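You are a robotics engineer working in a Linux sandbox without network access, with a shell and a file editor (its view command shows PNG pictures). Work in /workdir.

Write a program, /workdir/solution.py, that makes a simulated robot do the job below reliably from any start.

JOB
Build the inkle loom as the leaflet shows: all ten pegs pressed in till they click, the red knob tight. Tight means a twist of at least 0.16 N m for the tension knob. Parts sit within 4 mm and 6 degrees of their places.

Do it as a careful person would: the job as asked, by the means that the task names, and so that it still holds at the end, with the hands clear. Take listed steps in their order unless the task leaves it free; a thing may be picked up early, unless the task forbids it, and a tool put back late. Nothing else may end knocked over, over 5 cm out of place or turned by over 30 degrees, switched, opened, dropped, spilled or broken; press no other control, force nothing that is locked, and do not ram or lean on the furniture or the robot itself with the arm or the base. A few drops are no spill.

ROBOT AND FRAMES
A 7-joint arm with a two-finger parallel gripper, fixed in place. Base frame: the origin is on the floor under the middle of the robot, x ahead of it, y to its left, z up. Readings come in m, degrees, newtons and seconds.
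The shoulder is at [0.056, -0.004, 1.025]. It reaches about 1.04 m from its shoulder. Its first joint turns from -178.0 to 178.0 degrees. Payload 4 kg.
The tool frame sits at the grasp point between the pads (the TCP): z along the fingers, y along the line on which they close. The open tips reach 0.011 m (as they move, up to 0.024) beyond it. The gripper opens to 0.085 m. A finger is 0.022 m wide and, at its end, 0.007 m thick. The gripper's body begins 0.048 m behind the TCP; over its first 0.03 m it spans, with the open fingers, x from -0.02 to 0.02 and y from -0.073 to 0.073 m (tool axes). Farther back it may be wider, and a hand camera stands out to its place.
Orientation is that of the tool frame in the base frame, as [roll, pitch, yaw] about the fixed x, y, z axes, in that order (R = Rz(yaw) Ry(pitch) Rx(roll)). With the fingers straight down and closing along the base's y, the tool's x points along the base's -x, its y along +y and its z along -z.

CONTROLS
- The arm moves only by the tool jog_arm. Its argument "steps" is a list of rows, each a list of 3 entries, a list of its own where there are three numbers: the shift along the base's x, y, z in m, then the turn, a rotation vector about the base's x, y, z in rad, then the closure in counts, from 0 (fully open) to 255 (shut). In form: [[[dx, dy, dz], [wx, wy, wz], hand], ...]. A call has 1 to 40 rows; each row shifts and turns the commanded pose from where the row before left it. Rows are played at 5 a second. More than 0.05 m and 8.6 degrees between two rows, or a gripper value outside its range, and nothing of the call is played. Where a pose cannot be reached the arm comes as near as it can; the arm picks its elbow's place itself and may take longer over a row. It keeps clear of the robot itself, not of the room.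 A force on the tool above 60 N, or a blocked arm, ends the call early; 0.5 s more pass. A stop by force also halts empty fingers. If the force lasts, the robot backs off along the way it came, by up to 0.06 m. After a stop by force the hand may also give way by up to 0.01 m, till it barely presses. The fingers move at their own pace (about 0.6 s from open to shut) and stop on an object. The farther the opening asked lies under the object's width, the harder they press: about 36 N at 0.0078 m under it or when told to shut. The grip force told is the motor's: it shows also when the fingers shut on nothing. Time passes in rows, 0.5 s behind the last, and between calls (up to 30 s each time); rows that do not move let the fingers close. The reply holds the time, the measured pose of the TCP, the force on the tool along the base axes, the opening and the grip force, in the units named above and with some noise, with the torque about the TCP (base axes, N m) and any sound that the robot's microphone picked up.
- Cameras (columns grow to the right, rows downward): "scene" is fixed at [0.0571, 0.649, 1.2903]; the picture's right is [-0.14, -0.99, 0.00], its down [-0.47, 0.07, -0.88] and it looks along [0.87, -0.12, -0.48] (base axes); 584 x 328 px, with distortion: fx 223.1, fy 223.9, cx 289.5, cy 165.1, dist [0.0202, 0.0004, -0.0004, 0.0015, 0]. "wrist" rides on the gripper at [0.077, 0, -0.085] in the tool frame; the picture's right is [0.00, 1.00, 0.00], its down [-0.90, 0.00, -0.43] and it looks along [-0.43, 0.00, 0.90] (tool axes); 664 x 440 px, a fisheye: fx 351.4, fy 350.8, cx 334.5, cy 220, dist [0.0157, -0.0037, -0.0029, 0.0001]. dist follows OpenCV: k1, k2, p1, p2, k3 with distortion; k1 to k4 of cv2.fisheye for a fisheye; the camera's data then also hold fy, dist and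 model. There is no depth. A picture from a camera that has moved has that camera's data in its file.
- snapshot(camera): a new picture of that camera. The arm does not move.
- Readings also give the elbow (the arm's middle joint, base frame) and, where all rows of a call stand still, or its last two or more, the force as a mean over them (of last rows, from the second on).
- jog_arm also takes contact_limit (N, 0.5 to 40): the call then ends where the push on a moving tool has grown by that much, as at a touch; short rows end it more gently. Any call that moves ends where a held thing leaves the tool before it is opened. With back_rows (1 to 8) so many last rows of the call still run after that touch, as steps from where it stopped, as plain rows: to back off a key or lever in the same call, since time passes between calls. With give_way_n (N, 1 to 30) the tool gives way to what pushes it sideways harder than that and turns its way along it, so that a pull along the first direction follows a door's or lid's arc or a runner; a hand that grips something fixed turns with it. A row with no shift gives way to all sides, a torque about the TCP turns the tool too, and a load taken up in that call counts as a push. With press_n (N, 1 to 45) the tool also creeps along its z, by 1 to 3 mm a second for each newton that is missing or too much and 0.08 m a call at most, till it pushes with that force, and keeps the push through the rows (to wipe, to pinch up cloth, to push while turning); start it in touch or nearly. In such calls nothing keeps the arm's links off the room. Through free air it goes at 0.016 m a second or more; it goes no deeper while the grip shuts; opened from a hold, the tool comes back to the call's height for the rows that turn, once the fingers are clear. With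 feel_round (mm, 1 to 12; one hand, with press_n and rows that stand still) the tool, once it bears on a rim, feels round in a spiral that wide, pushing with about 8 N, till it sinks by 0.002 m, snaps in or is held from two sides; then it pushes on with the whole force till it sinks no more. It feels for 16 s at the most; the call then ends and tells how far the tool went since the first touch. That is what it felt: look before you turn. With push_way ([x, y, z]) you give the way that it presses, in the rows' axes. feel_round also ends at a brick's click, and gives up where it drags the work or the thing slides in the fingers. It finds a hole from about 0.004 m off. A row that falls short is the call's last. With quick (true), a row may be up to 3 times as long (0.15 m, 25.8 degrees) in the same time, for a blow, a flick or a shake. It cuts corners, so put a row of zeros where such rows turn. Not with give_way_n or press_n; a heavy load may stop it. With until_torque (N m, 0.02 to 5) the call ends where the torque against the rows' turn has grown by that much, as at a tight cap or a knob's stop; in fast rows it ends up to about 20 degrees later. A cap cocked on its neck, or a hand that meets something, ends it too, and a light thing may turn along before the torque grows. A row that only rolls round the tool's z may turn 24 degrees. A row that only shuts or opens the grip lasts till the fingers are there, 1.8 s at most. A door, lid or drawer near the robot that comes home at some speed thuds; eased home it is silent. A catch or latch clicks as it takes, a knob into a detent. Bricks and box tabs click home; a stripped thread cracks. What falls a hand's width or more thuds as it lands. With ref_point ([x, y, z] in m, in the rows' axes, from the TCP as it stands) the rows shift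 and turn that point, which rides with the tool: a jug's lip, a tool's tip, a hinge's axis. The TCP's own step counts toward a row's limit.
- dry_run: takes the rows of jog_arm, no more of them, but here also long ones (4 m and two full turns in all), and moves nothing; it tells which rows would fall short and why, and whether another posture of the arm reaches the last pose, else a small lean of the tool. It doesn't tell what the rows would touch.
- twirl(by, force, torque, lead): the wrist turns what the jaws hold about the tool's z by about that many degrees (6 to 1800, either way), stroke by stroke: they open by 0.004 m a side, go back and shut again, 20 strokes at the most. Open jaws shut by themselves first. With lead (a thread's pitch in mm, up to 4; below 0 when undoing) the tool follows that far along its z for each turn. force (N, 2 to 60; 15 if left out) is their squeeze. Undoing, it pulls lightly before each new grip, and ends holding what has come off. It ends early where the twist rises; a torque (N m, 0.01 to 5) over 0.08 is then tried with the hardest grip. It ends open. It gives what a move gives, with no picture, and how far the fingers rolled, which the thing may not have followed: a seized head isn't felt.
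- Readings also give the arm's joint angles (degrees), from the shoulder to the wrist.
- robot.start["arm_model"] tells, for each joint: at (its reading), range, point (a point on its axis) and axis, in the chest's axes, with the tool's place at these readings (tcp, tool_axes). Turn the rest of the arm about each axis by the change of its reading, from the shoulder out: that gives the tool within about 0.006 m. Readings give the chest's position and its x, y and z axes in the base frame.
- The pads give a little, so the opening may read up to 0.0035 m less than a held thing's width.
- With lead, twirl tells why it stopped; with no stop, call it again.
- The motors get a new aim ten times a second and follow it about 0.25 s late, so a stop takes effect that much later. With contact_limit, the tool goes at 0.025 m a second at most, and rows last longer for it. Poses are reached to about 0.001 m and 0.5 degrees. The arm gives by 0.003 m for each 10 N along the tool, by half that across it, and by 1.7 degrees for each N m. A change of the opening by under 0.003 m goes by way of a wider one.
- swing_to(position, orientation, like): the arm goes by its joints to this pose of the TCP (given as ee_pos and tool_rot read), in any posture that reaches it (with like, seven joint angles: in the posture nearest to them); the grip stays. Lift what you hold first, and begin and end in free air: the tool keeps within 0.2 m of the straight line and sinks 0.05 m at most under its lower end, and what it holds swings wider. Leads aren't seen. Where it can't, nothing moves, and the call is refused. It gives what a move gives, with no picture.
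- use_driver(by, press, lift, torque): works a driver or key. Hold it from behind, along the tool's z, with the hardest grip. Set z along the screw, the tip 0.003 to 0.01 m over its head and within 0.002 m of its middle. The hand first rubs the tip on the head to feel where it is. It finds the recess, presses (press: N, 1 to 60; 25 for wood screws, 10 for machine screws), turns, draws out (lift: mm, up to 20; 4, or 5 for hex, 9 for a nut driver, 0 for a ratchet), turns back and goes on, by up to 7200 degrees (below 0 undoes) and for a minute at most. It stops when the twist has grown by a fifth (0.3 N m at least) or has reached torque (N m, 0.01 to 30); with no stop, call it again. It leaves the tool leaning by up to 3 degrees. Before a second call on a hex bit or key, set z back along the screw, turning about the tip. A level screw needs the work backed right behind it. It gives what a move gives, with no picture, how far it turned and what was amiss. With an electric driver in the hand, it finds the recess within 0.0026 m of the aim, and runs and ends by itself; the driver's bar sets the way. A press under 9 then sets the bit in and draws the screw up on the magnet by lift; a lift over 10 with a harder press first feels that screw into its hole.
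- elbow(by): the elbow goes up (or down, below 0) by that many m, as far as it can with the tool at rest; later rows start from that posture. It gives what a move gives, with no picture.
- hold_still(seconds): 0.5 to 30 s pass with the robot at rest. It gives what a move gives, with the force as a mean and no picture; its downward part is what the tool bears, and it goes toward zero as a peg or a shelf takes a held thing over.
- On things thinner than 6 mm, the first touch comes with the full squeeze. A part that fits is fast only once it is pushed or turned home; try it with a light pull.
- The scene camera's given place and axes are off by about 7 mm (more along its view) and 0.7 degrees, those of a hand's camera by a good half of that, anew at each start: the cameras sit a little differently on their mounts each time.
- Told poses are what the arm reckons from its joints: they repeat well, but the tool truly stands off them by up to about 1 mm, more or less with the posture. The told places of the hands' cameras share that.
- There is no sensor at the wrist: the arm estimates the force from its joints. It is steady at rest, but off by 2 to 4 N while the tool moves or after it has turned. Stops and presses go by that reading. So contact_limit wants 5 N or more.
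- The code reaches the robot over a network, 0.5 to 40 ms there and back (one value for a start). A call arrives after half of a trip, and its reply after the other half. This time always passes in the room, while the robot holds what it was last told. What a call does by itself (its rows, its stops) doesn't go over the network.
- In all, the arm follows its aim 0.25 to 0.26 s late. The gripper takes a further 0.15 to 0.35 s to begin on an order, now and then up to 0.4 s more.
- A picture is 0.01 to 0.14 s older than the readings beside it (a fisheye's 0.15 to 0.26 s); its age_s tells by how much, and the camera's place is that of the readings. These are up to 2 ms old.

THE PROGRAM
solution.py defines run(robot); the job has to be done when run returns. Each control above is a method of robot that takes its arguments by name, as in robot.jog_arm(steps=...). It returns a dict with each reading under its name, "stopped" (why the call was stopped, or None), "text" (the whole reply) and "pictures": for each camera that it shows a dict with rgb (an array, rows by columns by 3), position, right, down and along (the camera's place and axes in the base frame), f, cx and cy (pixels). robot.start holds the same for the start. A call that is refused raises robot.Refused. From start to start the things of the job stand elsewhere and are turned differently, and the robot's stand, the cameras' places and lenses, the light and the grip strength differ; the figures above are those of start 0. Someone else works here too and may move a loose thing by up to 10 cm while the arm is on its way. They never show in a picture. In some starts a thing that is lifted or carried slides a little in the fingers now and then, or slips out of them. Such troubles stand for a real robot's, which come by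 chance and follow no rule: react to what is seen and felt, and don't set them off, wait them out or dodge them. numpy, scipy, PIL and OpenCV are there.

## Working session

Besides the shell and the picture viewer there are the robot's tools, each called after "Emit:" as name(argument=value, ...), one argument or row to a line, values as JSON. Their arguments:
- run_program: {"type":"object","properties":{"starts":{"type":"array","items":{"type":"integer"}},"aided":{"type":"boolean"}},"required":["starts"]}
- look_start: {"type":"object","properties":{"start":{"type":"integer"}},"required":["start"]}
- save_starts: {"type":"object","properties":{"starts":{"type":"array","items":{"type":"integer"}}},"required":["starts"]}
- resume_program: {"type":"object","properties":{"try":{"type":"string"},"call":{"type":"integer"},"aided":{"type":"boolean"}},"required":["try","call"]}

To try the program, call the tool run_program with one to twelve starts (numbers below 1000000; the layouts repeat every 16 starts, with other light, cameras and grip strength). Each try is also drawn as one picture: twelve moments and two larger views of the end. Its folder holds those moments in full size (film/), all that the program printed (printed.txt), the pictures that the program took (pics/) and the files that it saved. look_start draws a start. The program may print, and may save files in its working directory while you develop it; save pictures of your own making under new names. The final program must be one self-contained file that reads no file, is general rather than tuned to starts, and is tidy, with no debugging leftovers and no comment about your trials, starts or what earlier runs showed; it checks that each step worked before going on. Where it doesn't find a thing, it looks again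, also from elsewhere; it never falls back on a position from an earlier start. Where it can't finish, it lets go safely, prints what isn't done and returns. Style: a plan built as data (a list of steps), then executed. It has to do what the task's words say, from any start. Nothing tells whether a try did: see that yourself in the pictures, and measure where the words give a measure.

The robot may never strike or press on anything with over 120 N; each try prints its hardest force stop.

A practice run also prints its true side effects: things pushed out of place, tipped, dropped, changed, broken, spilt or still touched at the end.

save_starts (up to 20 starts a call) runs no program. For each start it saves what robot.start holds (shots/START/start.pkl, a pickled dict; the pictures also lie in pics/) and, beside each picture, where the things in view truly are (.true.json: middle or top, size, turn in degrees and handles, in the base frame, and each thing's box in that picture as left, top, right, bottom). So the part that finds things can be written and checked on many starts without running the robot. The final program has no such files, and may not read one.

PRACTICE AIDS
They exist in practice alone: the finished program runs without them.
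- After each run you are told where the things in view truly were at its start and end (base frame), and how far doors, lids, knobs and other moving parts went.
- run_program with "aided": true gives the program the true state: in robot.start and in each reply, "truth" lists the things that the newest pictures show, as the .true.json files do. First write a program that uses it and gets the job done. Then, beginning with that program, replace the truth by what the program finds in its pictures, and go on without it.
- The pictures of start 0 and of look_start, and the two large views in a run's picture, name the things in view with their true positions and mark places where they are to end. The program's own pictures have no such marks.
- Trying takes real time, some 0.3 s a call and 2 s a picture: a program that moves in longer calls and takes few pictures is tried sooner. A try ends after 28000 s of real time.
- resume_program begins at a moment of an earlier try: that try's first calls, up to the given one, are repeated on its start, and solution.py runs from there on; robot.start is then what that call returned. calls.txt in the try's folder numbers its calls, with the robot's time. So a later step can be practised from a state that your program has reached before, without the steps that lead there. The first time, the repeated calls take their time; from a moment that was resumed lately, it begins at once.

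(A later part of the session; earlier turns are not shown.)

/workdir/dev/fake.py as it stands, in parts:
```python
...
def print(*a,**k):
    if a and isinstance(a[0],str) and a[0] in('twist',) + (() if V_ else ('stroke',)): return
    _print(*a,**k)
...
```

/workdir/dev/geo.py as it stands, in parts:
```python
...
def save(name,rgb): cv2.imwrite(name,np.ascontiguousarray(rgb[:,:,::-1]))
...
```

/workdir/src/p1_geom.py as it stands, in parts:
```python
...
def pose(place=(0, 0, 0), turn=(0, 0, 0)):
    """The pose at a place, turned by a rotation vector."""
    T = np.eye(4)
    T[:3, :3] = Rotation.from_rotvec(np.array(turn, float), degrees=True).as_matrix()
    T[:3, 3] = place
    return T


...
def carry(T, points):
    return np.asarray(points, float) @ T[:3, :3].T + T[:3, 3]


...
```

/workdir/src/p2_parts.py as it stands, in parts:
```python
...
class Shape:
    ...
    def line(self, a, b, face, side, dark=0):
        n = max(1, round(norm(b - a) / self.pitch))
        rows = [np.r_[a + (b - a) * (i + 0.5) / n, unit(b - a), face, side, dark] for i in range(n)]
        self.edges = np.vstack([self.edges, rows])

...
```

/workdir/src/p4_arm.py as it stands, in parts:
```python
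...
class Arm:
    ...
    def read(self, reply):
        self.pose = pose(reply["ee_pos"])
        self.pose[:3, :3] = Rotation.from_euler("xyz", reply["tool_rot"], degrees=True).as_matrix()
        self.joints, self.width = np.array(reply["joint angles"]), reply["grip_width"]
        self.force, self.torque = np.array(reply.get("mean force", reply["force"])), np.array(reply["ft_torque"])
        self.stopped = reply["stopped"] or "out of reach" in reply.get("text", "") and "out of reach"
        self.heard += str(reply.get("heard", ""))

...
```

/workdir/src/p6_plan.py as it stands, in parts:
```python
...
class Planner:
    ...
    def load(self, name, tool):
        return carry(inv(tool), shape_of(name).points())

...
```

```bash
cd /workdir && for s in 100 102 103 104 106 110; do echo == $s; grep -E "^DROP|^FAILED" runs/042_start$s/log.txt | sed 's/array//g; s/  */ /g' | cut -c1-170; done
```

```text
== 100
DROP short post row 8 of 28 from [139.3 -94.2 189.3] thud [(([ 227. , -125.3, -25.1]), -116, 180)]
DROP medium post row 11 of 20 from [124.5 -60.5 157. ] thudthud [(([150.5, -39.5, 11.8]), 54, 5)]
DROP tall post row 1 of 18 from [ 109.8 -137.9 121.9] thudthud [(([ 118.6, -144.4, -25.5]), 60, 0)]
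DROP peg 4 row 4 of 5 from [-134.8 -75.2 159.4] snap [(([-159.9, -122. , -23.8]), 6, 90)]
DROP peg 3 row 4 of 9 from [-163.2 -111.3 156.5] snapthud [(([-219. , -109. , -20.9]), -18, 83), (([-49.6, -22.1, 30.1]), 179, 94)]
DROP peg 0 row 11 of 18 from [ -33.9 -183.6 128. ] ud, thud [(([-142.9, -595.9, -729.6]), 215, 90), (([-48.5, -24.5, 150.2]), 5, 93), (([-49.2, -22.4, 30.2]), 180, 93)]
DROP peg 1 row 7 of 19 from [-219.6 -135. 169.7] snap [(([-49.4, -24. , 150. ]), 5, 93), (([-301.2, -106.2, -20.9]), -14, 84), (([-48.8, -21.9, 30. ]), 180, 93)]
FAILED STEP press peg 3 into the medium post
== 102
DROP short post row 13 of 24 from [-115.7 -81.6 138.7] [(([-110.1, -149.8, -26.2]), -74, 0)]
FAILED STEP stand the short post in its mortise
DROP medium post row 4 of 21 from [213.8 25.7 157. ] thud [(([266. , 44.2, -26. ]), 110, 0)]
DROP tall post row 5 of 22 from [ 332.2 -138.9 206.5] thudthud [(([ 402.4, -158.3, -26.4]), 95, 0)]
DROP peg 3 row 1 of 3 from [-163.5 -58.4 96.9] thudthud [(([-238.9, -26.4, -19.5]), 164, 93)]
FAILED STEP press peg 1 into the short post
FAILED STEP press peg 2 into the short post
DROP peg 9 row 6 of 10 from [-41.3 -95.7 252.1] snapthud [(([-30.6, -99.2, -24.9]), 27, 90), (([-50.8, -22.1, 109.2]), 175, 93)]
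DROP peg 3 row 9 of 17 from [ -82.3 -193. 127.2] snapthud [(([-217.5, -215.5, -25.6]), 178, 90), (([-50.9, -21.3, 109.3]), 175, 93)]
DROP peg 3 row 13 of 18 from [ 31.2 -150.3 167.7] snapthud [(([ -35.1, -125.8, -24.8]), 179, 90), (([-50. , -21.9, 109.2]), 175, 93)]
DROP peg 0 row 15 of 19 from [ 68.7 -153.5 208.3] snapthud [(([ 46.6, -135.9, -24.5]), -9, 90), (([134.1, -19.8, 69.5]), 194, 93), (([-49.8, -23. , 108.5]), 172, 95)]
== 103
DROP short post row 2 of 22 from [ 153.3 -127.1 139.5] [(([ 192.9, -104.4, -26.9]), 120, 0)]
DROP medium post row 13 of 22 from [142.6 -47.7 156.7] thud [(([145. , -39.8, 7.7]), 84, 0)]
DROP tall post row 3 of 18 from [ 98. -124. 156.7] thudthud [(([ 117.1, -139. , -26.6]), 60, 0)]
DROP peg 5 row 3 of 5 from [-160.4 -65.4 137.5] snap [(([-211.2, -21.5, -21.7]), -41, 80)]
DROP peg 1 row 6 of 8 from [-49.4 -75.8 129.2] snapthud [(([-75.5, -73.3, -6.7]), 76, 124)]
DROP peg 4 row 9 of 11 from [-49.8 -75.4 168.1] snapthud [(([-50.5, -18.9, 30.1]), 0, 89), (([-73. , -76.9, -7.9]), 90, 121), (([-125.3, -135. , -11.9]), -123, 114)]
DROP peg 5 row 5 of 12 from [-11.9 -92.1 129. ] snapthud [(([-51.9, -19.8, 68.3]), 48, 94), (([ 16.8, -85.5, -25.7]), -60, 90)]
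DROP peg 2 row 9 of 20 from [-169.3 -217.9 208.7] snapthud [(([-159.3, -195.2, -26.4]), 205, 90), (([-51.7, -20.9, 68.6]), 33, 93)]
== 104
DROP short post row 17 of 22 from [-83. 6.4 188.8] [(([ -8.1, 119.4, -25.5]), -14, 1)]
FAILED STEP stand the short post in its mortise
DROP medium post row 9 of 18 from [170.2 -25.7 157.4] thud [(([218.2, 49.8, -25.8]), 14, 0)]
DROP tall post row 17 of 27 from [ 73.4 34.7 215.1] thudthud [(([186.9, 87.1, -26. ]), -105, 0)]
FAILED STEP press peg 1 into the short post
DROP peg 1 row 2 of 5 from [-179.4 -107.7 117.3] thudthud [(([-215.2, -119.7, -24.6]), -10, 90), (([-186.8, -136.9, -24.6]), 149, 90)]
FAILED STEP press peg 2 into the short post
DROP peg 5 row 9 of 17 from [ -63. -204.2 128.1] thudthud [(([ 70.6, -528.9, -775.5]), 178, 90), (([-48.1, -19.6, 29.3]), -21, 93), (([-48.9, -21.4, 69.3]), 68, 93), (([-
DROP peg 0 row 2 of 22 from [-363.4 -203.8 167.2] snapthud [(([-372.2, -190.7, -17.5]), -15, 85), (([-48.4, -20. , 29.6]), -21, 93), (([-49.2, -21.8, 69.6]), 68, 93), (([
DROP peg 1 row 15 of 19 from [ 77.5 -157.6 207.9] ud, thud [(([136. , -19.8, 70.3]), -21, 92), (([ 142.7, -127.5, -775.7]), 113, 90), (([-48.8, -19.3, 29. ]), -21, 93), (
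== 106
DROP short post row 14 of 26 from [ 39.1 -38.6 189.1] thud [(([122.8, 160.2, -37.7]), 90, 0)]
FAILED STEP stand the short post in its mortise
DROP medium post row 2 of 22 from [ 75.4 -165.8 156.7] thud [(([ 113.4, -140.9, -26.8]), 121, 0)]
DROP tall post row 6 of 28 from [ 105.8 -211. 156.8] thudthud [(([ 122.9, -209.3, -26.9]), 146, 0)]
FAILED STEP press peg 1 into the short post
DROP peg 1 row 2 of 4 from [-156.2 -95.1 132.1] [(([ 200.9, -100. , -27. ]), -90, 90), (([ 80. , -182.7, -26. ]), 91, 90), (([-188.7, -114.8, -25.9]), 52, 90), (([ 159.9,
FAILED STEP press peg 2 into the short post
DROP peg 8 row 16 of 19 from [-62.9 -81.1 186.8] snap [(([ 200.5, -100.3, -26.6]), -90, 90), (([ 79.6, -183.1, -25.6]), 91, 90), (([ 239.4, -180.1, -26.6]), -90, 90), (([
DROP peg 4 row 8 of 16 from [ 34.3 -102.6 182.7] snapthud [(([199.5, -99.9, -26.4]), -90, 90), (([ 239.1, -180.5, -26.4]), -90, 90), (([ 60.9, -99.9, -25.4]), -65, 90)]
DROP peg 3 row 22 of 34 from [ 159.8 -110.4 126.5] snapthud [(([-52.3, -29.8, 143.6]), -4, 100), (([ 183.9, -101.9, -25.4]), 98, 90)]
DROP peg 0 row 13 of 19 from [ 10.1 -182.1 207.9] snapthud [(([ -9.4, -182.1, -25.4]), 184, 90), (([-51.9, -28.4, 143.7]), -4, 100), (([135.4, -20.2, 28.7]), -3, 93)]
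== 110
DROP short post row 13 of 27 from [-22.9 -99.5 138.8] [(([ 5.7, -84.3, -7.5]), -119, 28)]
DROP medium post row 4 of 21 from [ 151.2 -148.4 157.6] thud [(([ 200.7, -161. , -26.7]), 99, 0)]
DROP tall post row 5 of 25 from [ 56.3 -162.4 156.8] thudthud [(([ 71. , -162.2, -16.4]), 117, 5)]
DROP peg 6 row 1 of 9 from [-221.8 -22.2 116.8] thudthud []
DROP peg 4 row 3 of 9 from [-192.4 -120.1 137.3] snapthud [(([-119.6, -114.8, -25.3]), 169, 90)]
DROP peg 0 row 9 of 18 from [-126.5 -195.6 127.7] snapthud [(([ 7. , -295.3, -776.2]), 116, 90), (([-50.7, -21. , 148.7]), 176, 92)]
DROP peg 0 row 1 of 19 from [-384.3 -206.7 110.8] snap [(([-389. , -155.8, -21.1]), 180, 90), (([ 8.6, -296.4, -776.2]), 116, 90), (([-49.8, -22.7, 149.9]), 176, 92)]
FAILED STEP press peg 2 into the medium post
FAILED STEP press peg 3 into the medium post
```

```bash
cd /workdir && F='^    pic\|^twist\|rel left\|twist_in\|refit base'; echo == 102; awk '/^DROP short/{f=1} f' runs/042_start102/log.txt | grep -v "$F" | cut -c1-175 | sed -n 18,42p; echo == 106; grep -n "will not click\|^STEP\|snap" runs/042_start106/log.txt | cut -c1-100 | grep -B6 -A6 "will not"
```

```text
== 102
  recognise#566 tall post [25, 26, 27, 28, 29] 1 of 1 cpu 2.6
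       [ 437.3 -118.   -28.7] sup 0.99 err [-0.   1.1 -1.8] yaw -8.9/-9 tilt 7.1/7
  recognise#613 medium post [25, 26, 27, 28, 29] 1 of 1 cpu 2.1
       [270.6  46.6 -27.7]  err [-0.8  0.7 -0.9] yaw 65.0/65 tilt 0.0/0
  recognise#660 short post [25, 26, 27, 28, 29] 1 of 1 cpu 1.8
       [-110.7 -149.7  -26.8]  err [ 0.1  0.4 -0.3] yaw -118.4/-119 tilt 0.0/0
  recognise#675 block [25, 26, 27, 28, 29] 1 of 1 cpu 1.7
       [  89.4 -182.9  -22. ]  err [0.1 0.2 0.6] yaw -50.2/-50 tilt 0.0/0
  recognise#690 washer [25, 26, 27, 28, 29] 1 of 1 cpu 0.3
       [   9.1 -150.1  -25.2]  err [-0.3  0.2 -0.6] yaw -0.0/-45 tilt 0.0/0
  recognise#761 knob [25, 26, 27, 28, 29] 1 of 1 cpu 1.4
       [159.1 -94.  -25.9]  err [-0.3  1.3 -0.2] yaw -0.0/106 tilt 0.0/0
  recognise#898 peg [25, 26, 27, 28, 29] 10 of 10 cpu 3.0
       [-391.2 -139.9  -23. ]  err [-0.4 -0.2 -1.6] yaw -45.9/-45 tilt 0.0/90
       [-349.1 -139.5  -22.1]  err [-0.8  0.3 -0.7] yaw -45.3/-45 tilt 0.0/90
       [-307.  -139.5  -22.1]  err [-0.3  1.  -0.7] yaw -45.0/-45 tilt 0.0/90
       [-390.4   -9.1  -21.1]  err [0.2 0.4 0.3] yaw -43.9/-45 tilt 0.0/90
       [-264.9 -139.4  -21.9]  err [ 0.   0.5 -0.5] yaw -45.1/-45 tilt 0.0/90
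       [-223.  -139.3  -22.2]  err [-0.5  0.7 -0.7] yaw -45.0/-45 tilt 0.0/90
       [-222.9   -9.2  -22. ]  err [-0.6  0.7 -0.5] yaw -44.7/-45 tilt 0.0/90
       [-306.6   -9.5  -21.2]  err [-0.2  0.9  0.2] yaw -44.7/-45 tilt 0.0/90
       [-348.6   -9.3  -21.1]  err [-0.5  0.4  0.4] yaw -44.3/-45 tilt 0.0/90
       [-264.9   -9.   -21.9]  err [-0.2  0.8 -0.4] yaw -44.9/-45 tilt 0.0/90
    c104 t169.6  armrun<try_route n13  [189.2 482.9 892.5] F [-0.8 -0.8 -3.9] w85.3 q [  14   28  -37  120 -108  -44  102]   
    c107 t172.2  armrun<try_route n5  [264.9 450.1 892.9] F [ 0.2 -1.5 -1.7] w85.3 q [ -44   42  -68  119 -132  -24  147]   
== 106
1584:twist -2.6 [ 2.1  3.3 -1.1] snap
1587:STEP 15 press peg 4 into the tall post call 1008 t 1639.9 cpu 256
1647:    c1041 t1695.1  armrun<twist_in n8  [200.7 719.3 957.1] F [1.2 1.3 0.8] w14.4 q [  36   50  
1649:twist -1.8 [1.2 1.3 0.8] snap
1652:STEP 16 press peg 5 into the tall post call 1043 t 1697.2 cpu 258
1674:DROP peg 4 row 8 of 16 from [  34.3 -102.6  182.7] snapthud [(array([199.5, -99.9, -26.4]), -90
2129:TROUBLE c1248 p243 the peg will not click in
2130:press peg 5 into the tall post: the peg will not click in
2217:    c1298 t2169.0  armrun<twist_in n8  [199.8 721.  996.2] F [1.3 2.3 1.3] w14.4 q [  3  62 -83
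2219:twist -0.2 [1.3 2.3 1.3] snap
2222:STEP 17 press peg 1 into the medium post call 1300 t 2171.1 cpu 281
2269:    c1330 t2228.4  armrun<twist_in n8  [380.6 717.6 836.7] F [-0.5 -0.4 -0.8] w14.4 q [  33   6
2271:twist -2.6 [-0.5 -0.4 -0.8] snap
2274:STEP 18 press peg 2 into the medium post call 1332 t 2230.7 cpu 284
```

```bash
cd /workdir && F='^    pic\|twist_in'; awk '/^DROP short/{f=1} f' runs/042_start102/log.txt | grep -v "$F" | cut -c1-175 | sed -n 43,62p; echo == 106; sed -n 1587,1651p runs/042_start106/log.txt | grep -v "$F" | cut -c1-150 | tail -42
```

```text
       [-348.6   -9.3  -21.1]  err [-0.5  0.4  0.4] yaw -44.3/-45 tilt 0.0/90
       [-264.9   -9.   -21.9]  err [-0.2  0.8 -0.4] yaw -44.9/-45 tilt 0.0/90
    c104 t169.6  armrun<try_route n13  [189.2 482.9 892.5] F [-0.8 -0.8 -3.9] w85.3 q [  14   28  -37  120 -108  -44  102]   
    c107 t172.2  armrun<try_route n5  [264.9 450.1 892.9] F [ 0.2 -1.5 -1.7] w85.3 q [ -44   42  -68  119 -132  -24  147]   
  recognise#947 short post [30, 31] 1 of 1 cpu 1.7
       [-110.5 -149.7  -26.9]  err [ 0.3  0.3 -0.3] yaw -118.4/-119 tilt 0.0/0
  pick short post tilt 37 w 0.04 cost 8
    c110 t177.0  armrun<try_route n5  [ 279.9  476.7 1080.8] F [ 0.5  0.6 -1.2] w60.5 q [ -50   41  -94   94 -143  -60  153]   
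    REFUSED swing_to it found no way there; nothing moved
    REFUSED swing_to it found no way there; nothing moved
    REFUSED swing_to it found no way there; nothing moved
    REFUSED swing_to it found no way there; nothing moved
    REFUSED swing_to it found no way there; nothing moved
    REFUSED swing_to it found no way there; nothing moved
    REFUSED swing_to it found no way there; nothing moved
TROUBLE c117 p31 there is no way to go on from here
stand the short post in its mortise: there is no way to go on from here
    c118 t179.5  armrun<try_route n4  [ 334.5  616.7 1056.4] F [-0.7 -1.8 -1.1] w85.3 q [ -14   45  -70   70 -126  -69  148]   
  fit#951 refit base [32] sup 0.97 n551 moved [-0.9 -0.2 -0.1] [-0. -0. -0.] at [349.3 645.7 784.1] yaw -44.94
    c121 t182.2  armrun<try_route n7  [189.2 482.5 892.6] F [ 0.1 -1.4 -1.9] w85.3 q [   4   34  -54  119 -102  -54   98]   
== 106
       [  78.9 -182.7  -27.1]  err [-0.6  0.7 -1.6] yaw 46.5/46 tilt 0.0/90
  pick peg 1 tilt 15 w 0.014 cost 60
    c1015 t1654.7  armrun<try_route n37  [360.3 565.  845.3] F [-2.9 -3.3 -1.7] w26.2 q [  5  59  -7  49  -6  81 -51]   
  fit#4890 confirm peg [220, 221, 222] sup 0.90 n412 moved [-0.1 -0.4  0.6] [-0.2  0.  -0.5] err [-0.7  0.3 -0.9] yaw 46.0/46 tilt 0.2/90
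  fit#4891 confirm peg [222] sup 0.81 n138 moved [-0.1 -0.   0. ] [-0.  -0.  -0.1] err [-0.8  0.3 -0.9] yaw 45.9/46 tilt 0.0/90
    c1018 t1656.5  armrun<reach n2  [348.5 563.4 801.2] F [-0.7 -3.3 -0.3] w26.2 q [  6  61  -6  55  -6  74 -51]   
    c1019 t1658.2  feel<reach n6 {'contact_limit': 9} [343.  563.6 779.1] F [0.2 0.5 0.3] w26.2 q [  6  62  -6  56  -7  71 -51]   
    c1020 t1659.6  grip<pick n1  [343.1 563.6 779.2] F [-0.1  0.3 -0.1] w14.7 q [  6  62  -6  56  -7  71 -51]   
    c1021 t1660.5  armrun<pick n2  [342.7 563.2 839.5] F [-1.   0.7 -0.7] w14.7 q [  6  58  -6  54  -7  78 -52]   
    c1022 t1663.7  armrun<try_route n12  [ 198.3  669.3 1027.9] F [-1.2  3.3  0.3] w14.7 q [  37   39   17   55  -16   75 -157]   
  fit#4893 refit peg [223] sup 0.74 n58 moved [-0.2 -0.5  0.1] [ 0.6 -0.   0. ] err [-0.3 -0.1  0.1] yaw -44.7/-44 tilt 1.5/88
  fit#4894 refit base [223] sup 0.99 n470 moved [ 0.3 -0.  -0.4] [ 0. -0. -0.] at [248.8 746.2 784.4] yaw -45.01
    c1025 t1665.4  armrun<press_peg n2  [198.8 681.4 957.8] F [-0.3  3.1  0.8] w14.7 q [  37   43   16   61  -17   66 -156]   
  fit#4896 find_hole hole [224] sup 1.00 n20 moved [ 0.2 -2.8 -0. ] [ 0. -0.  0.] 
    rel left [ 0.5  9.  -2.3] lean -1.5 tilt 88 post [-48.6  16.7  91.7] bel [-0.4  0.5 -0.6]
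twist -20.2 [-0.4  4.  -0.2] 
    rel left [-1.9 10.8 -2. ] lean 0.0 tilt 88 post [-49.3  18.9  91.7] bel [-0.4  0.9 -0.4]
twist -18.2 [-0.5  3.  -0.9] 
    rel left [-1.2 10.6 -2.3] lean 0.5 tilt 89 post [-48.6  19.6  91.7] bel [-0.6  1.1 -0.5]
twist -16.2 [-0.4  2.9 -0.6] 
    rel left [ 0.5  9.  -2. ] lean 0.5 tilt 89 post [-48.6  21.   91.7] bel [-0.5  0.8 -0.9]
twist -14.2 [ 0.4  4.1 -3.1] 
    rel left [-0.9  8.5 -1. ] lean 1.5 tilt 89 post [-47.9  21.7  91.7] bel [-1.   0.3 -0.3]
twist -12.0 [-0.2  3.  -0.8] 
    rel left [ 0.5  7.5 -1. ] lean 1.5 tilt 89 post [-47.9  21.7  91.7] bel [-0.9  0.4 -0.1]
twist -10.7 [-1.1  3.1 -0.9] 
    rel left [-0.2  6.4 -1. ] lean 1.5 tilt 88 post [-47.9  21.7  91.7] bel [-0.3  0.2 -0.3]
twist -9.3 [-1.2  3.   0.2] 
    rel left [-0.5  4.7 -0.3] lean 1.5 tilt 88 post [-47.2  22.4  91.7] bel [-0.8  0.2 -0.3]
twist -7.5 [1.3 2.1 1.7] 
    rel left [-0.5  3.8 -0. ] lean 2.0 tilt 89 post [-48.6  22.4  91.7] bel [-0.7  0.9 -0.4]
twist -5.0 [-1.1  0.4 -0.3] 
    rel left [ 0.5  3.3 -1. ] lean 2.6 tilt 88 post [-48.6  23.8  91.7] bel [-0.1  0.5 -0.9]
twist -3.0 [-1.3  0.2 -0.1] 
    rel left [ 0.9  2.8 -0. ] lean 2.6 tilt 89 post [-49.3  24.5  91.7] bel [ 0.1  1.  -0.3]
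twist -2.6 [-0.6  1.1  0.7] 
    rel left [ 0.5  1.4 -0. ] lean 1.5 tilt 88 post [-48.6  23.8  91.7] bel [-0.5  0.7 -0.3]
twist -2.2 [ 0.5  0.8 -0.2] 
    rel left [-0.7  0.7  0. ] lean 2.0 tilt 89 post [-47.9  23.1  91.7] bel [-0.4  1.1 -0.5]
twist -1.8 [1.2 1.3 0.8] snap
    c1042 t1696.2  grip<release n1  [200.3 719.5 957.1] F [0.4 2.4 0.2] w26.2 q [  36   49   16   49  -17   72 -158]   
    c1043 t1697.2  armrun<release n2  [ 200.3  703.9 1025.6] F [ 0.   3.7 -0.3] w26.2 q [  36   46   17   43  -16   80 -159]   
```

```bash
cd /workdir && F='^    pic\|twist_in'; sed -n 1652,2222p runs/042_start106/log.txt | grep -v "$F" | grep -E "find_hole|refit peg|TROUBLE|pick |DROP|rel left|twist" | cut -c1-140 | awk '/rel left/{r=$0; next} /^twist/{n++; if (n%9==1 || /snap/) print $0, r; next} {print}' | sed 's/  */ /g'; ls runs/042_start106/pics | sed -n '1,3p'; grep -n "pic 24[0-9]" runs/042_start106/log.txt | cut -c1-20 | tr '\n' ' '
```

```text
 pick peg 4 tilt 25 w 0.014 cost 90
 c1058 t1730.5 grip<pick n1 [391. 614.4 778. ] F [ 0.7 -0.2 -0.2] w14.4 q [ 12 74 -44 44 66 86 59] 
 c1059 t1731.4 armrun<pick n2 [390.9 613.9 838.9] F [ 0.7 0.4 -2. ] w14.4 q [ 12 70 -46 42 66 91 62] 
DROP peg 4 row 8 of 16 from [ 34.3 -102.6 182.7] snapthud [(array([199.5, -99.9, -26.4]), -90, 90), (array([ 239.1, -180.5, -26.4]), -90,
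TROUBLE c1063 p228 forced drop
 pick peg 2 tilt 25 w 0.014 cost 90
 c1097 t1791.5 grip<pick n1 [290.8 637.9 780.2] F [-0.5 1. -0.3] w14.4 q [ 2 72 -67 81 94 75 77] 
 c1098 t1792.4 armrun<pick n2 [291.1 637.9 840.8] F [ 1.2 1.1 -0.8] w14.4 q [ 1 68 -70 79 89 79 81] 
 fit#5182 refit peg [238] sup 0.78 n45 moved [-0.1 0.6 0.3] [-0.6 -0. 0.1] err [-0.5 -0.3 0.6] yaw -44.8/-43 tilt 2.7/88
 fit#5185 find_hole hole [239] sup 1.00 n14 moved [ 0.2 -2.8 -0. ] [ 0. -0. -0.] 
twist -22.3 [ 0.6 3.8 -0. ] rel left [-0.3 11.7 -0. ] lean -0.2 tilt 89 post [-48.7 19.1 91.6] bel [-0.2 -0.3 0.4]
twist -5.0 [0.1 2.7 0.2] rel left [-0.3 3.9 -0. ] lean 2.3 tilt 89 post [-48.7 23.3 91.6] bel [-1. -0.1 0.2]
twist 0.2 [1.3 3.1 1. ] rel left [0. 2.1 2. ] lean 2.9 tilt 91 post [-48.7 26.2 92.6] bel [-0.2 -0.1 -0.1]
twist 3.9 [1.1 2.5 1.9] rel left [0. 4.2 5. ] lean 4.3 tilt 93 post [-49.4 28.3 92.6] bel [-0.1 0.4 -0.4]
twist -9.1 [ 0.8 3.9 -0.8] rel left [ 0.7 4.9 -0. ] lean 1.1 tilt 90 post [-48. 22.6 91.6] bel [0. 0.3 1.1]
 fit#5187 refit peg [240] sup 0.75 n51 moved [-0.3 -0.7 -0.3] [ 0.4 -0. -0. ] err [-0.7 -0.9 0.4] yaw -44.9/-45 tilt 1.5/89
 fit#5190 find_hole hole [241] sup 1.00 n14 moved [ 0.9 -2.6 -0. ] [0. 0. 0.] 
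twist -16.3 [0.9 4.6 0.1] rel left [-1.4 10.6 -2. ] lean 1.2 tilt 89 post [-49.2 21.1 91.6] bel [-0.6 0.3 0.9]
twist -2.2 [-0.1 2.3 0.5] rel left [-0.4 2.5 0.5] lean 2.5 tilt 89 post [-48.5 24.7 91.6] bel [-0.7 -0.2 1.3]
twist 1.5 [1.1 1.7 1.3] rel left [-0. 2.1 2. ] lean 3.2 tilt 91 post [-47.8 26.8 92.6] bel [ 0.1 -0. -0.1]
twist 5.1 [0.8 2. 1.6] rel left [0.7 3.5 4. ] lean 4.2 tilt 93 post [-48.5 28.9 92.6] bel [-0.3 0.7 -1. ]
twist -18.2 [ 1.2 3.6 -0.9] rel left [-0.4 5.3 -2. ] lean -1.4 tilt 89 post [-47.8 18.3 92.6] bel [-0.9 0.3 1.2]
 fit#5192 refit peg [242] sup 0.82 n53 moved [ 0. -1.2 -0.6] [-0.5 0. -0. ] err [-0.5 -0.5 -0.1] yaw -45.3/-44 tilt 2.5/88
 fit#5195 find_hole hole [243] sup 1.00 n16 moved [ 0.4 -2.9 -0. ] [0. 0. 0.] 
twist -10.7 [0.3 2.6 1. ] rel left [0.3 6.7 1. ] lean 1.8 tilt 91 post [-47.9 22.1 91.6] bel [-0.7 -0.5 -0.2]
twist -1.0 [1.5 1.6 1.3] rel left [-0. 2.8 3. ] lean 3.1 tilt 92 post [-48.6 25.6 92.6] bel [-1.1 -0. 0.2]
twist 2.7 [1.3 2. 1.2] rel left [-0.7 4.9 5. ] lean 4.1 tilt 95 post [-48.7 28.5 92.6] bel [-0.5 0.8 -1.2]
twist -0.0 [ 0.1 2.2 -1.6] rel left [-0.7 4.2 4. ] lean 3.0 tilt 94 post [-47.9 27.8 92.6] bel [-1. -0. -0.9]
TROUBLE c1248 p243 the peg will not click in
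 fit#5199 refit peg [245] sup 0.74 n58 moved [-1.5 -0.2 -1.9] [ 0.2 -0. -0. ] err [-1.5 0.6 -1.5] yaw -135.1/-137 tilt 0.1/93
 pick peg 4 tilt 25 w 0.014 cost 90
 c1272 t2122.9 grip<pick n1 [427.4 646.4 778.7] F [ 0.9 -0.4 -0.5] w14.4 q [ 3 77 -62 53 87 80 81] 
 c1273 t2123.8 armrun<pick n2 [427.7 646.2 838.5] F [ 0.6 0.8 -0.4] w14.4 q [ 3 73 -64 50 85 84 84] 
 fit#5237 refit peg [249] sup 0.93 n42 moved [-0.2 0.9 0.7] [-0.4 0. 0. ] err [-0.5 -0.1 0.1] yaw -45.7/-46 tilt 2.2/88
 fit#5240 find_hole hole [250] sup 1.00 n14 moved [-0.1 -2.6 -0. ] [ 0. -0. -0.] 
twist -22.3 [2.7 4.5 0.5] rel left [-0.4 4.6 -3.5] lean -3.4 tilt 89 post [-48.9 17. 91.5] bel [-0.5 0.6 -0.7]
twist -5.0 [1.5 2.1 0.1] rel left [-2.1 -0.7 -3.5] lean -0.0 tilt 89 post [-49. 22.7 91.5] bel [-0.9 0.5 0. ]
twist -0.2 [1.3 2.3 1.3] snap rel left [-1. -4.6 -2. ] lean -0.2 tilt 90 post [-49. 24.1 91.5] bel [-0.2 1.1 0.2]
000_scene.json
000_scene.png
000_wrist.json
1860:    pic 240 off 1864:    pic 241 off 1995:    pic 242 off 1999:    pic 243 off 2132:    pic 244 off 2135:    pic 245 off 2142:    pic 246 off 2144:    pic 247 off 2151:    pic 248 off 2159:    pic 249 off 
```

```bash
cd /workdir && cat > tmp/pg.py <<'E'
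import pickle,sys,numpy as np
np.set_printoptions(precision=1,suppress=True)
U=np.array([1,-1,0])/2**.5; V=np.array([1,1,0])/2**.5
tr=pickle.load(open('/workdir/runs/%s/trace.pkl'%sys.argv[1],'rb')); a,b=int(sys.argv[2]),int(sys.argv[3]); z=float(sys.argv[4])
for e in tr:
    if e[0]=='pic' and a<=e[1]<=b:
        print(e[1],[(np.array([t['centre']@U,t['centre']@V,t['centre'][2]])*1000,t['tilt']) for t in e[4] if t['name']=='warp peg' and abs(t['centre'][2]-z)<0.012])
E
python3 tmp/pg.py 042_start106 226 252 0.933 | sed 's/array//g' | cut -c1-120; sed -n 2129,2141p runs/042_start106/log.txt | cut -c1-170
```

```text
226 [(([199.4, 724.1, 934. ]), 92)]
227 [(([199.4, 724.1, 934. ]), 92)]
229 [(([199.4, 724.1, 934. ]), 92)]
230 [(([199.4, 724.1, 934. ]), 92)]
231 [(([199.4, 724.1, 934. ]), 92)]
232 [(([199.4, 724.1, 934. ]), 92)]
233 [(([199.4, 724.1, 934. ]), 92)]
234 [(([199.4, 724.1, 934. ]), 92)]
235 [(([199.4, 724.1, 934. ]), 92)]
236 [(([199.4, 724.1, 934. ]), 92)]
237 [(([199.4, 724.1, 934. ]), 92)]
238 [(([199.4, 724.1, 934. ]), 92)]
239 [(([199.4, 724.1, 934. ]), 92)]
240 [(([199.4, 725.5, 934. ]), 92)]
241 [(([199.4, 725.5, 934. ]), 92)]
242 [(([199.4, 726.9, 934. ]), 92)]
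243 [(([199.4, 726.9, 934. ]), 92)]
244 [(([199.4, 728.3, 934. ]), 92)]
245 [(([199.4, 728.3, 931. ]), 97)]
246 [(([200.1, 724.8, 935. ]), 90)]
247 [(([200.1, 724.8, 935. ]), 90)]
248 [(([200.1, 724.8, 935. ]), 90)]
249 [(([200.1, 724.8, 935. ]), 90)]
250 [(([200.1, 724.8, 935. ]), 90)]
251 [(([198. , 724.1, 930. ]), 97)]
252 [(([198. , 724.1, 930. ]), 97)]
TROUBLE c1248 p243 the peg will not click in
press peg 5 into the tall post: the peg will not click in
    c1249 t2089.1  armrun<try_route n24  [ 256.8  717.4 1055.3] F [-3.1 -4.  -1.3] w14.4 q [ 10  45 -28  47   7  69  31]   
    pic 244 off [ 0.4  0.3 -0.3] 0.36
  fit#5197 refit base [244] sup 1.00 n240 moved [-0.2  0.8  0.1] [-0.  -0.  -0.1] at [248.4 750.6 784.8] yaw -45.46
    c1252 t2095.8  armrun<try_route n19  [308.7 644.9 830. ] F [-1.  -0.4  1.8] w14.4 q [ 24  57 -19  64  47  64  78]   
    pic 245 off [-0.3 -0.1 -0.3] 0.24
  fit#5199 refit peg [245] sup 0.74 n58 moved [-1.5 -0.2 -1.9] [ 0.2 -0.  -0. ] err [-1.5  0.6 -1.5] yaw -135.1/-137 tilt 0.1/93
    c1255 t2097.3  armrun<lay_down n1  [310.  648.  802.4] F [-1.7 -1.  10.7] w14.4 q [ 23  58 -19  66  47  59  77]   
    c1256 t2098.7  feel<lay_down n4 {'contact_limit': 9} [310.6 645.1 782.4] F [-1.2  0.5  2.9] w14.4 q [ 24  60 -17  66  48  60  75]   
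    c1257 t2099.8  grip<release n1  [310.6 644.7 781.4] F [-0.9  0.7  2.1] w26.2 q [ 24  61 -17  66  48  59  75]   
    c1258 t2100.8  armrun<release n2  [280.4 645.1 845.9] F [-2.2  0.9  0.7] w26.2 q [ 26  55 -20  65  47  66  76]   
    c1259 t2103.1  armrun<try_route n7  [411.1 636.1 859.5] F [ 0.6  4.5 -1.1] w85.1 q [  8  62 -34  47  46  75 147]   
```

```bash
cd /workdir && cat > tmp/q.py <<'E'
import pickle,sys,glob
for f in sorted(glob.glob('/workdir/src/p*.py')): exec(compile(open(f).read(),f,'exec'))
np.set_printoptions(precision=1,suppress=True,linewidth=200)
U=np.array([1,-1,0])/2**.5; V=np.array([1,1,0])/2**.5
tr=pickle.load(open('runs/042_start106/trace.pkl','rb'))
for e in tr:
    if e[0]=='pic' and e[1]==245:
        T=e[2]; print('axes in UVZ',np.array([U,V,Z])@T[:3,:3]*100)
        for z in (0.893,0.933,0.973):
            end=0.1994*U+(0.7283-0.0405)*V+z*Z
            print(z,carry(inv(T),end)*1000)
E
python3 tmp/q.py; ls runs/042_start106/film; grep -n "mount\|0.077" src/p3_vision.py | head
```

```text
axes in UVZ [[-90.3   0.   43.1]
 [  0.  100.    0. ]
 [-43.1   0.  -90.3]]
0.893 [  71.3   43.2 -104.4]
0.933 [  54.1   43.2 -140.5]
0.973 [  36.9   43.2 -176.6]
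00_0s.png
01_59s.png
02_138s.png
03_270s.png
04_426s.png
05_637s.png
06_977s.png
07_1184s.png
08_1464s.png
09_1737s.png
10_2252s.png
11_2474s.png
26:    """What is learnt about the wrist camera: how it really sits on its mount and how it shows the mat."""
153:    calibrate, the camera's place on its mount is found along with it.
```

```bash
cd /workdir && python3 - <<'E'
from PIL import Image
import glob
fs=sorted(glob.glob('runs/040_start9[1458]/film/*.png'))
print(Image.open(fs[0]).size)
im=Image.new('RGB',(1280,720))
for i,f in enumerate(['runs/040_start91/film/'+x for x in sorted(__import__('os').listdir('runs/040_start91/film'))[7:11]]):
    a=Image.open(f); im.paste(a.resize((640,360)),(640*(i%2),360*(i//2)))
im.save('tmp/o.png')
E
ls runs/042_start106/pics | grep scene | grep png | tr '\n' ' '
```

```text
(640, 400)
000_scene.png 067_scene.png 1119_scene.png 1410_scene.png 1500_scene.png 246_scene.png 375_scene.png 693_scene.png 989_scene.png 
```

View /workdir/tmp/o.png

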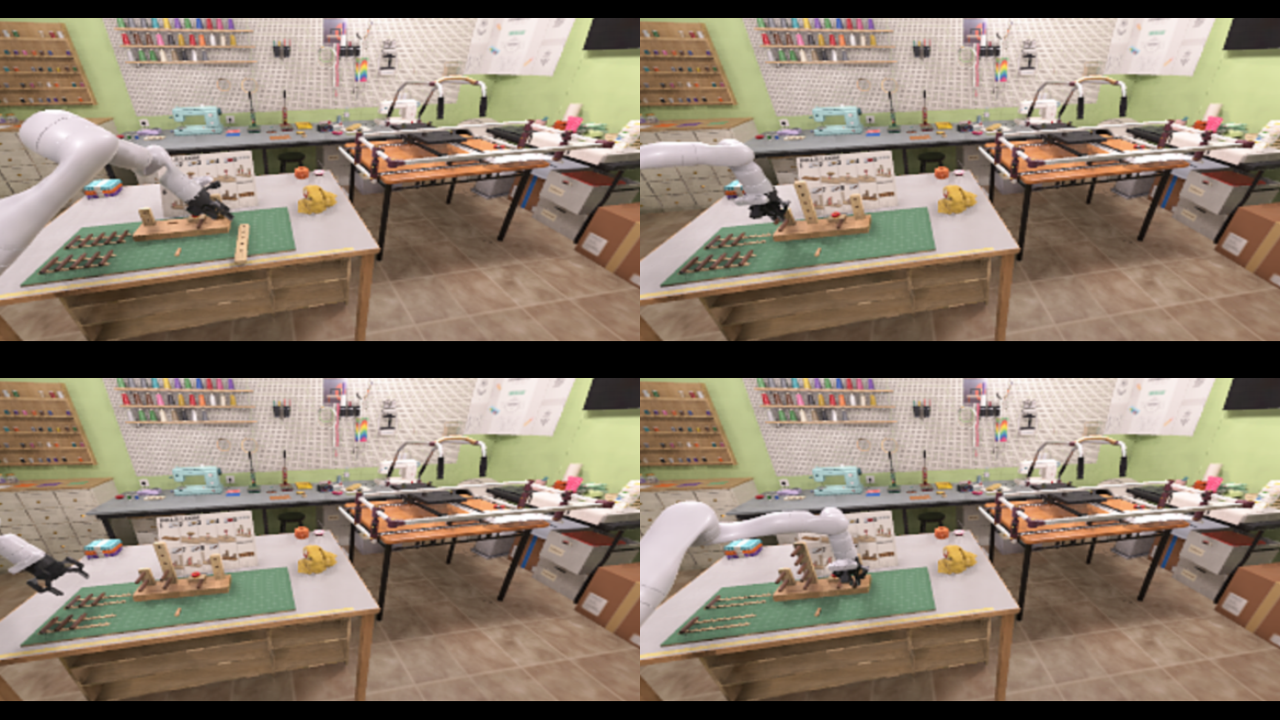

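```bash
cd /workdir && cat > tmp/hand.py <<'E'
import pickle,sys,glob,json
for f in sorted(glob.glob('/workdir/src/p*.py')): exec(compile(open(f).read(),f,'exec'))
from PIL import Image
def proj(c,P):
    R=np.array([c['right'],c['down'],c['along']]); Q=(P-np.array(c['position']))@R.T
    K=np.array([[c['f'],0,c['cx']],[0,c.get('fy',c['f']),c['cy']],[0,0,1.]])
    return cv2.projectPoints(Q,np.zeros(3),np.zeros(3),K,np.array(c.get('dist',[0]*5),float))[0][:,0],Q[:,2]
L=[]
for d in sorted(glob.glob('shots/*/start.pkl')):
    s=pickle.load(open(d,'rb')); c=s['pictures']['scene']; T=pose(s['ee_pos']); T[:3,:3]=Rotation.from_euler('xyz',s['tool_rot'],degrees=True).as_matrix()
    m=carry(T,[(0,0,-0.12)]); p,z=proj(c,m); h,w=c['rgb'].shape[:2]
    if 30<p[0,0]<w-30 and 25<p[0,1]<h-30: L.append((c['f']/z[0],d,c,T,p[0],carry(inv(T),c['position'])))
L.sort(key=lambda e:-e[0]); out=Image.new('RGB',(1200,800))
for i,(sc,d,c,T,p,eye) in enumerate(L[:6]):
    r=0.15*sc; k=200/r
    M=np.array([[k,0,200-k*p[0]],[0,k,200-k*p[1]]]); im=cv2.warpAffine(np.ascontiguousarray(c['rgb']),M,(400,400),flags=cv2.INTER_CUBIC)
    for low,high in [((-0.053, -0.040, -0.140), (0.040, 0.040, -0.070)),((0.040, -0.025, -0.150), (0.097, 0.025, -0.073)),((-0.046, -0.046, -0.350), (0.046, 0.046, -0.140))]:
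        C=np.array(list(itertools.product(*zip(low,high)))); q=proj(c,carry(T,C))[0]@M[:,:2].T+M[:,2]
        for a in range(8):
            for b in (1,2,4):
                if a&b==0: cv2.line(im,tuple(map(int,q[a])),tuple(map(int,q[a|b])),(255,0,0) if low[0]>0 else (0,200,255),1)
    out.paste(Image.fromarray(im),(400*(i%3),400*(i//3))); print(d,round(sc),eye.round(2))
out.save('tmp/o.png')
E
python3 tmp/hand.py
```

```text
shots/10/start.pkl 618 [ 0.13  0.32 -0.34]
shots/9/start.pkl 484 [ 0.4   0.59 -0.22]
shots/13/start.pkl 450 [ 0.23  0.38 -0.19]
shots/0/start.pkl 444 [ 0.41  0.62 -0.27]
shots/12/start.pkl 429 [ 0.24  0.65 -0.22]
shots/4/start.pkl 427 [ 0.42  0.57 -0.25]
```

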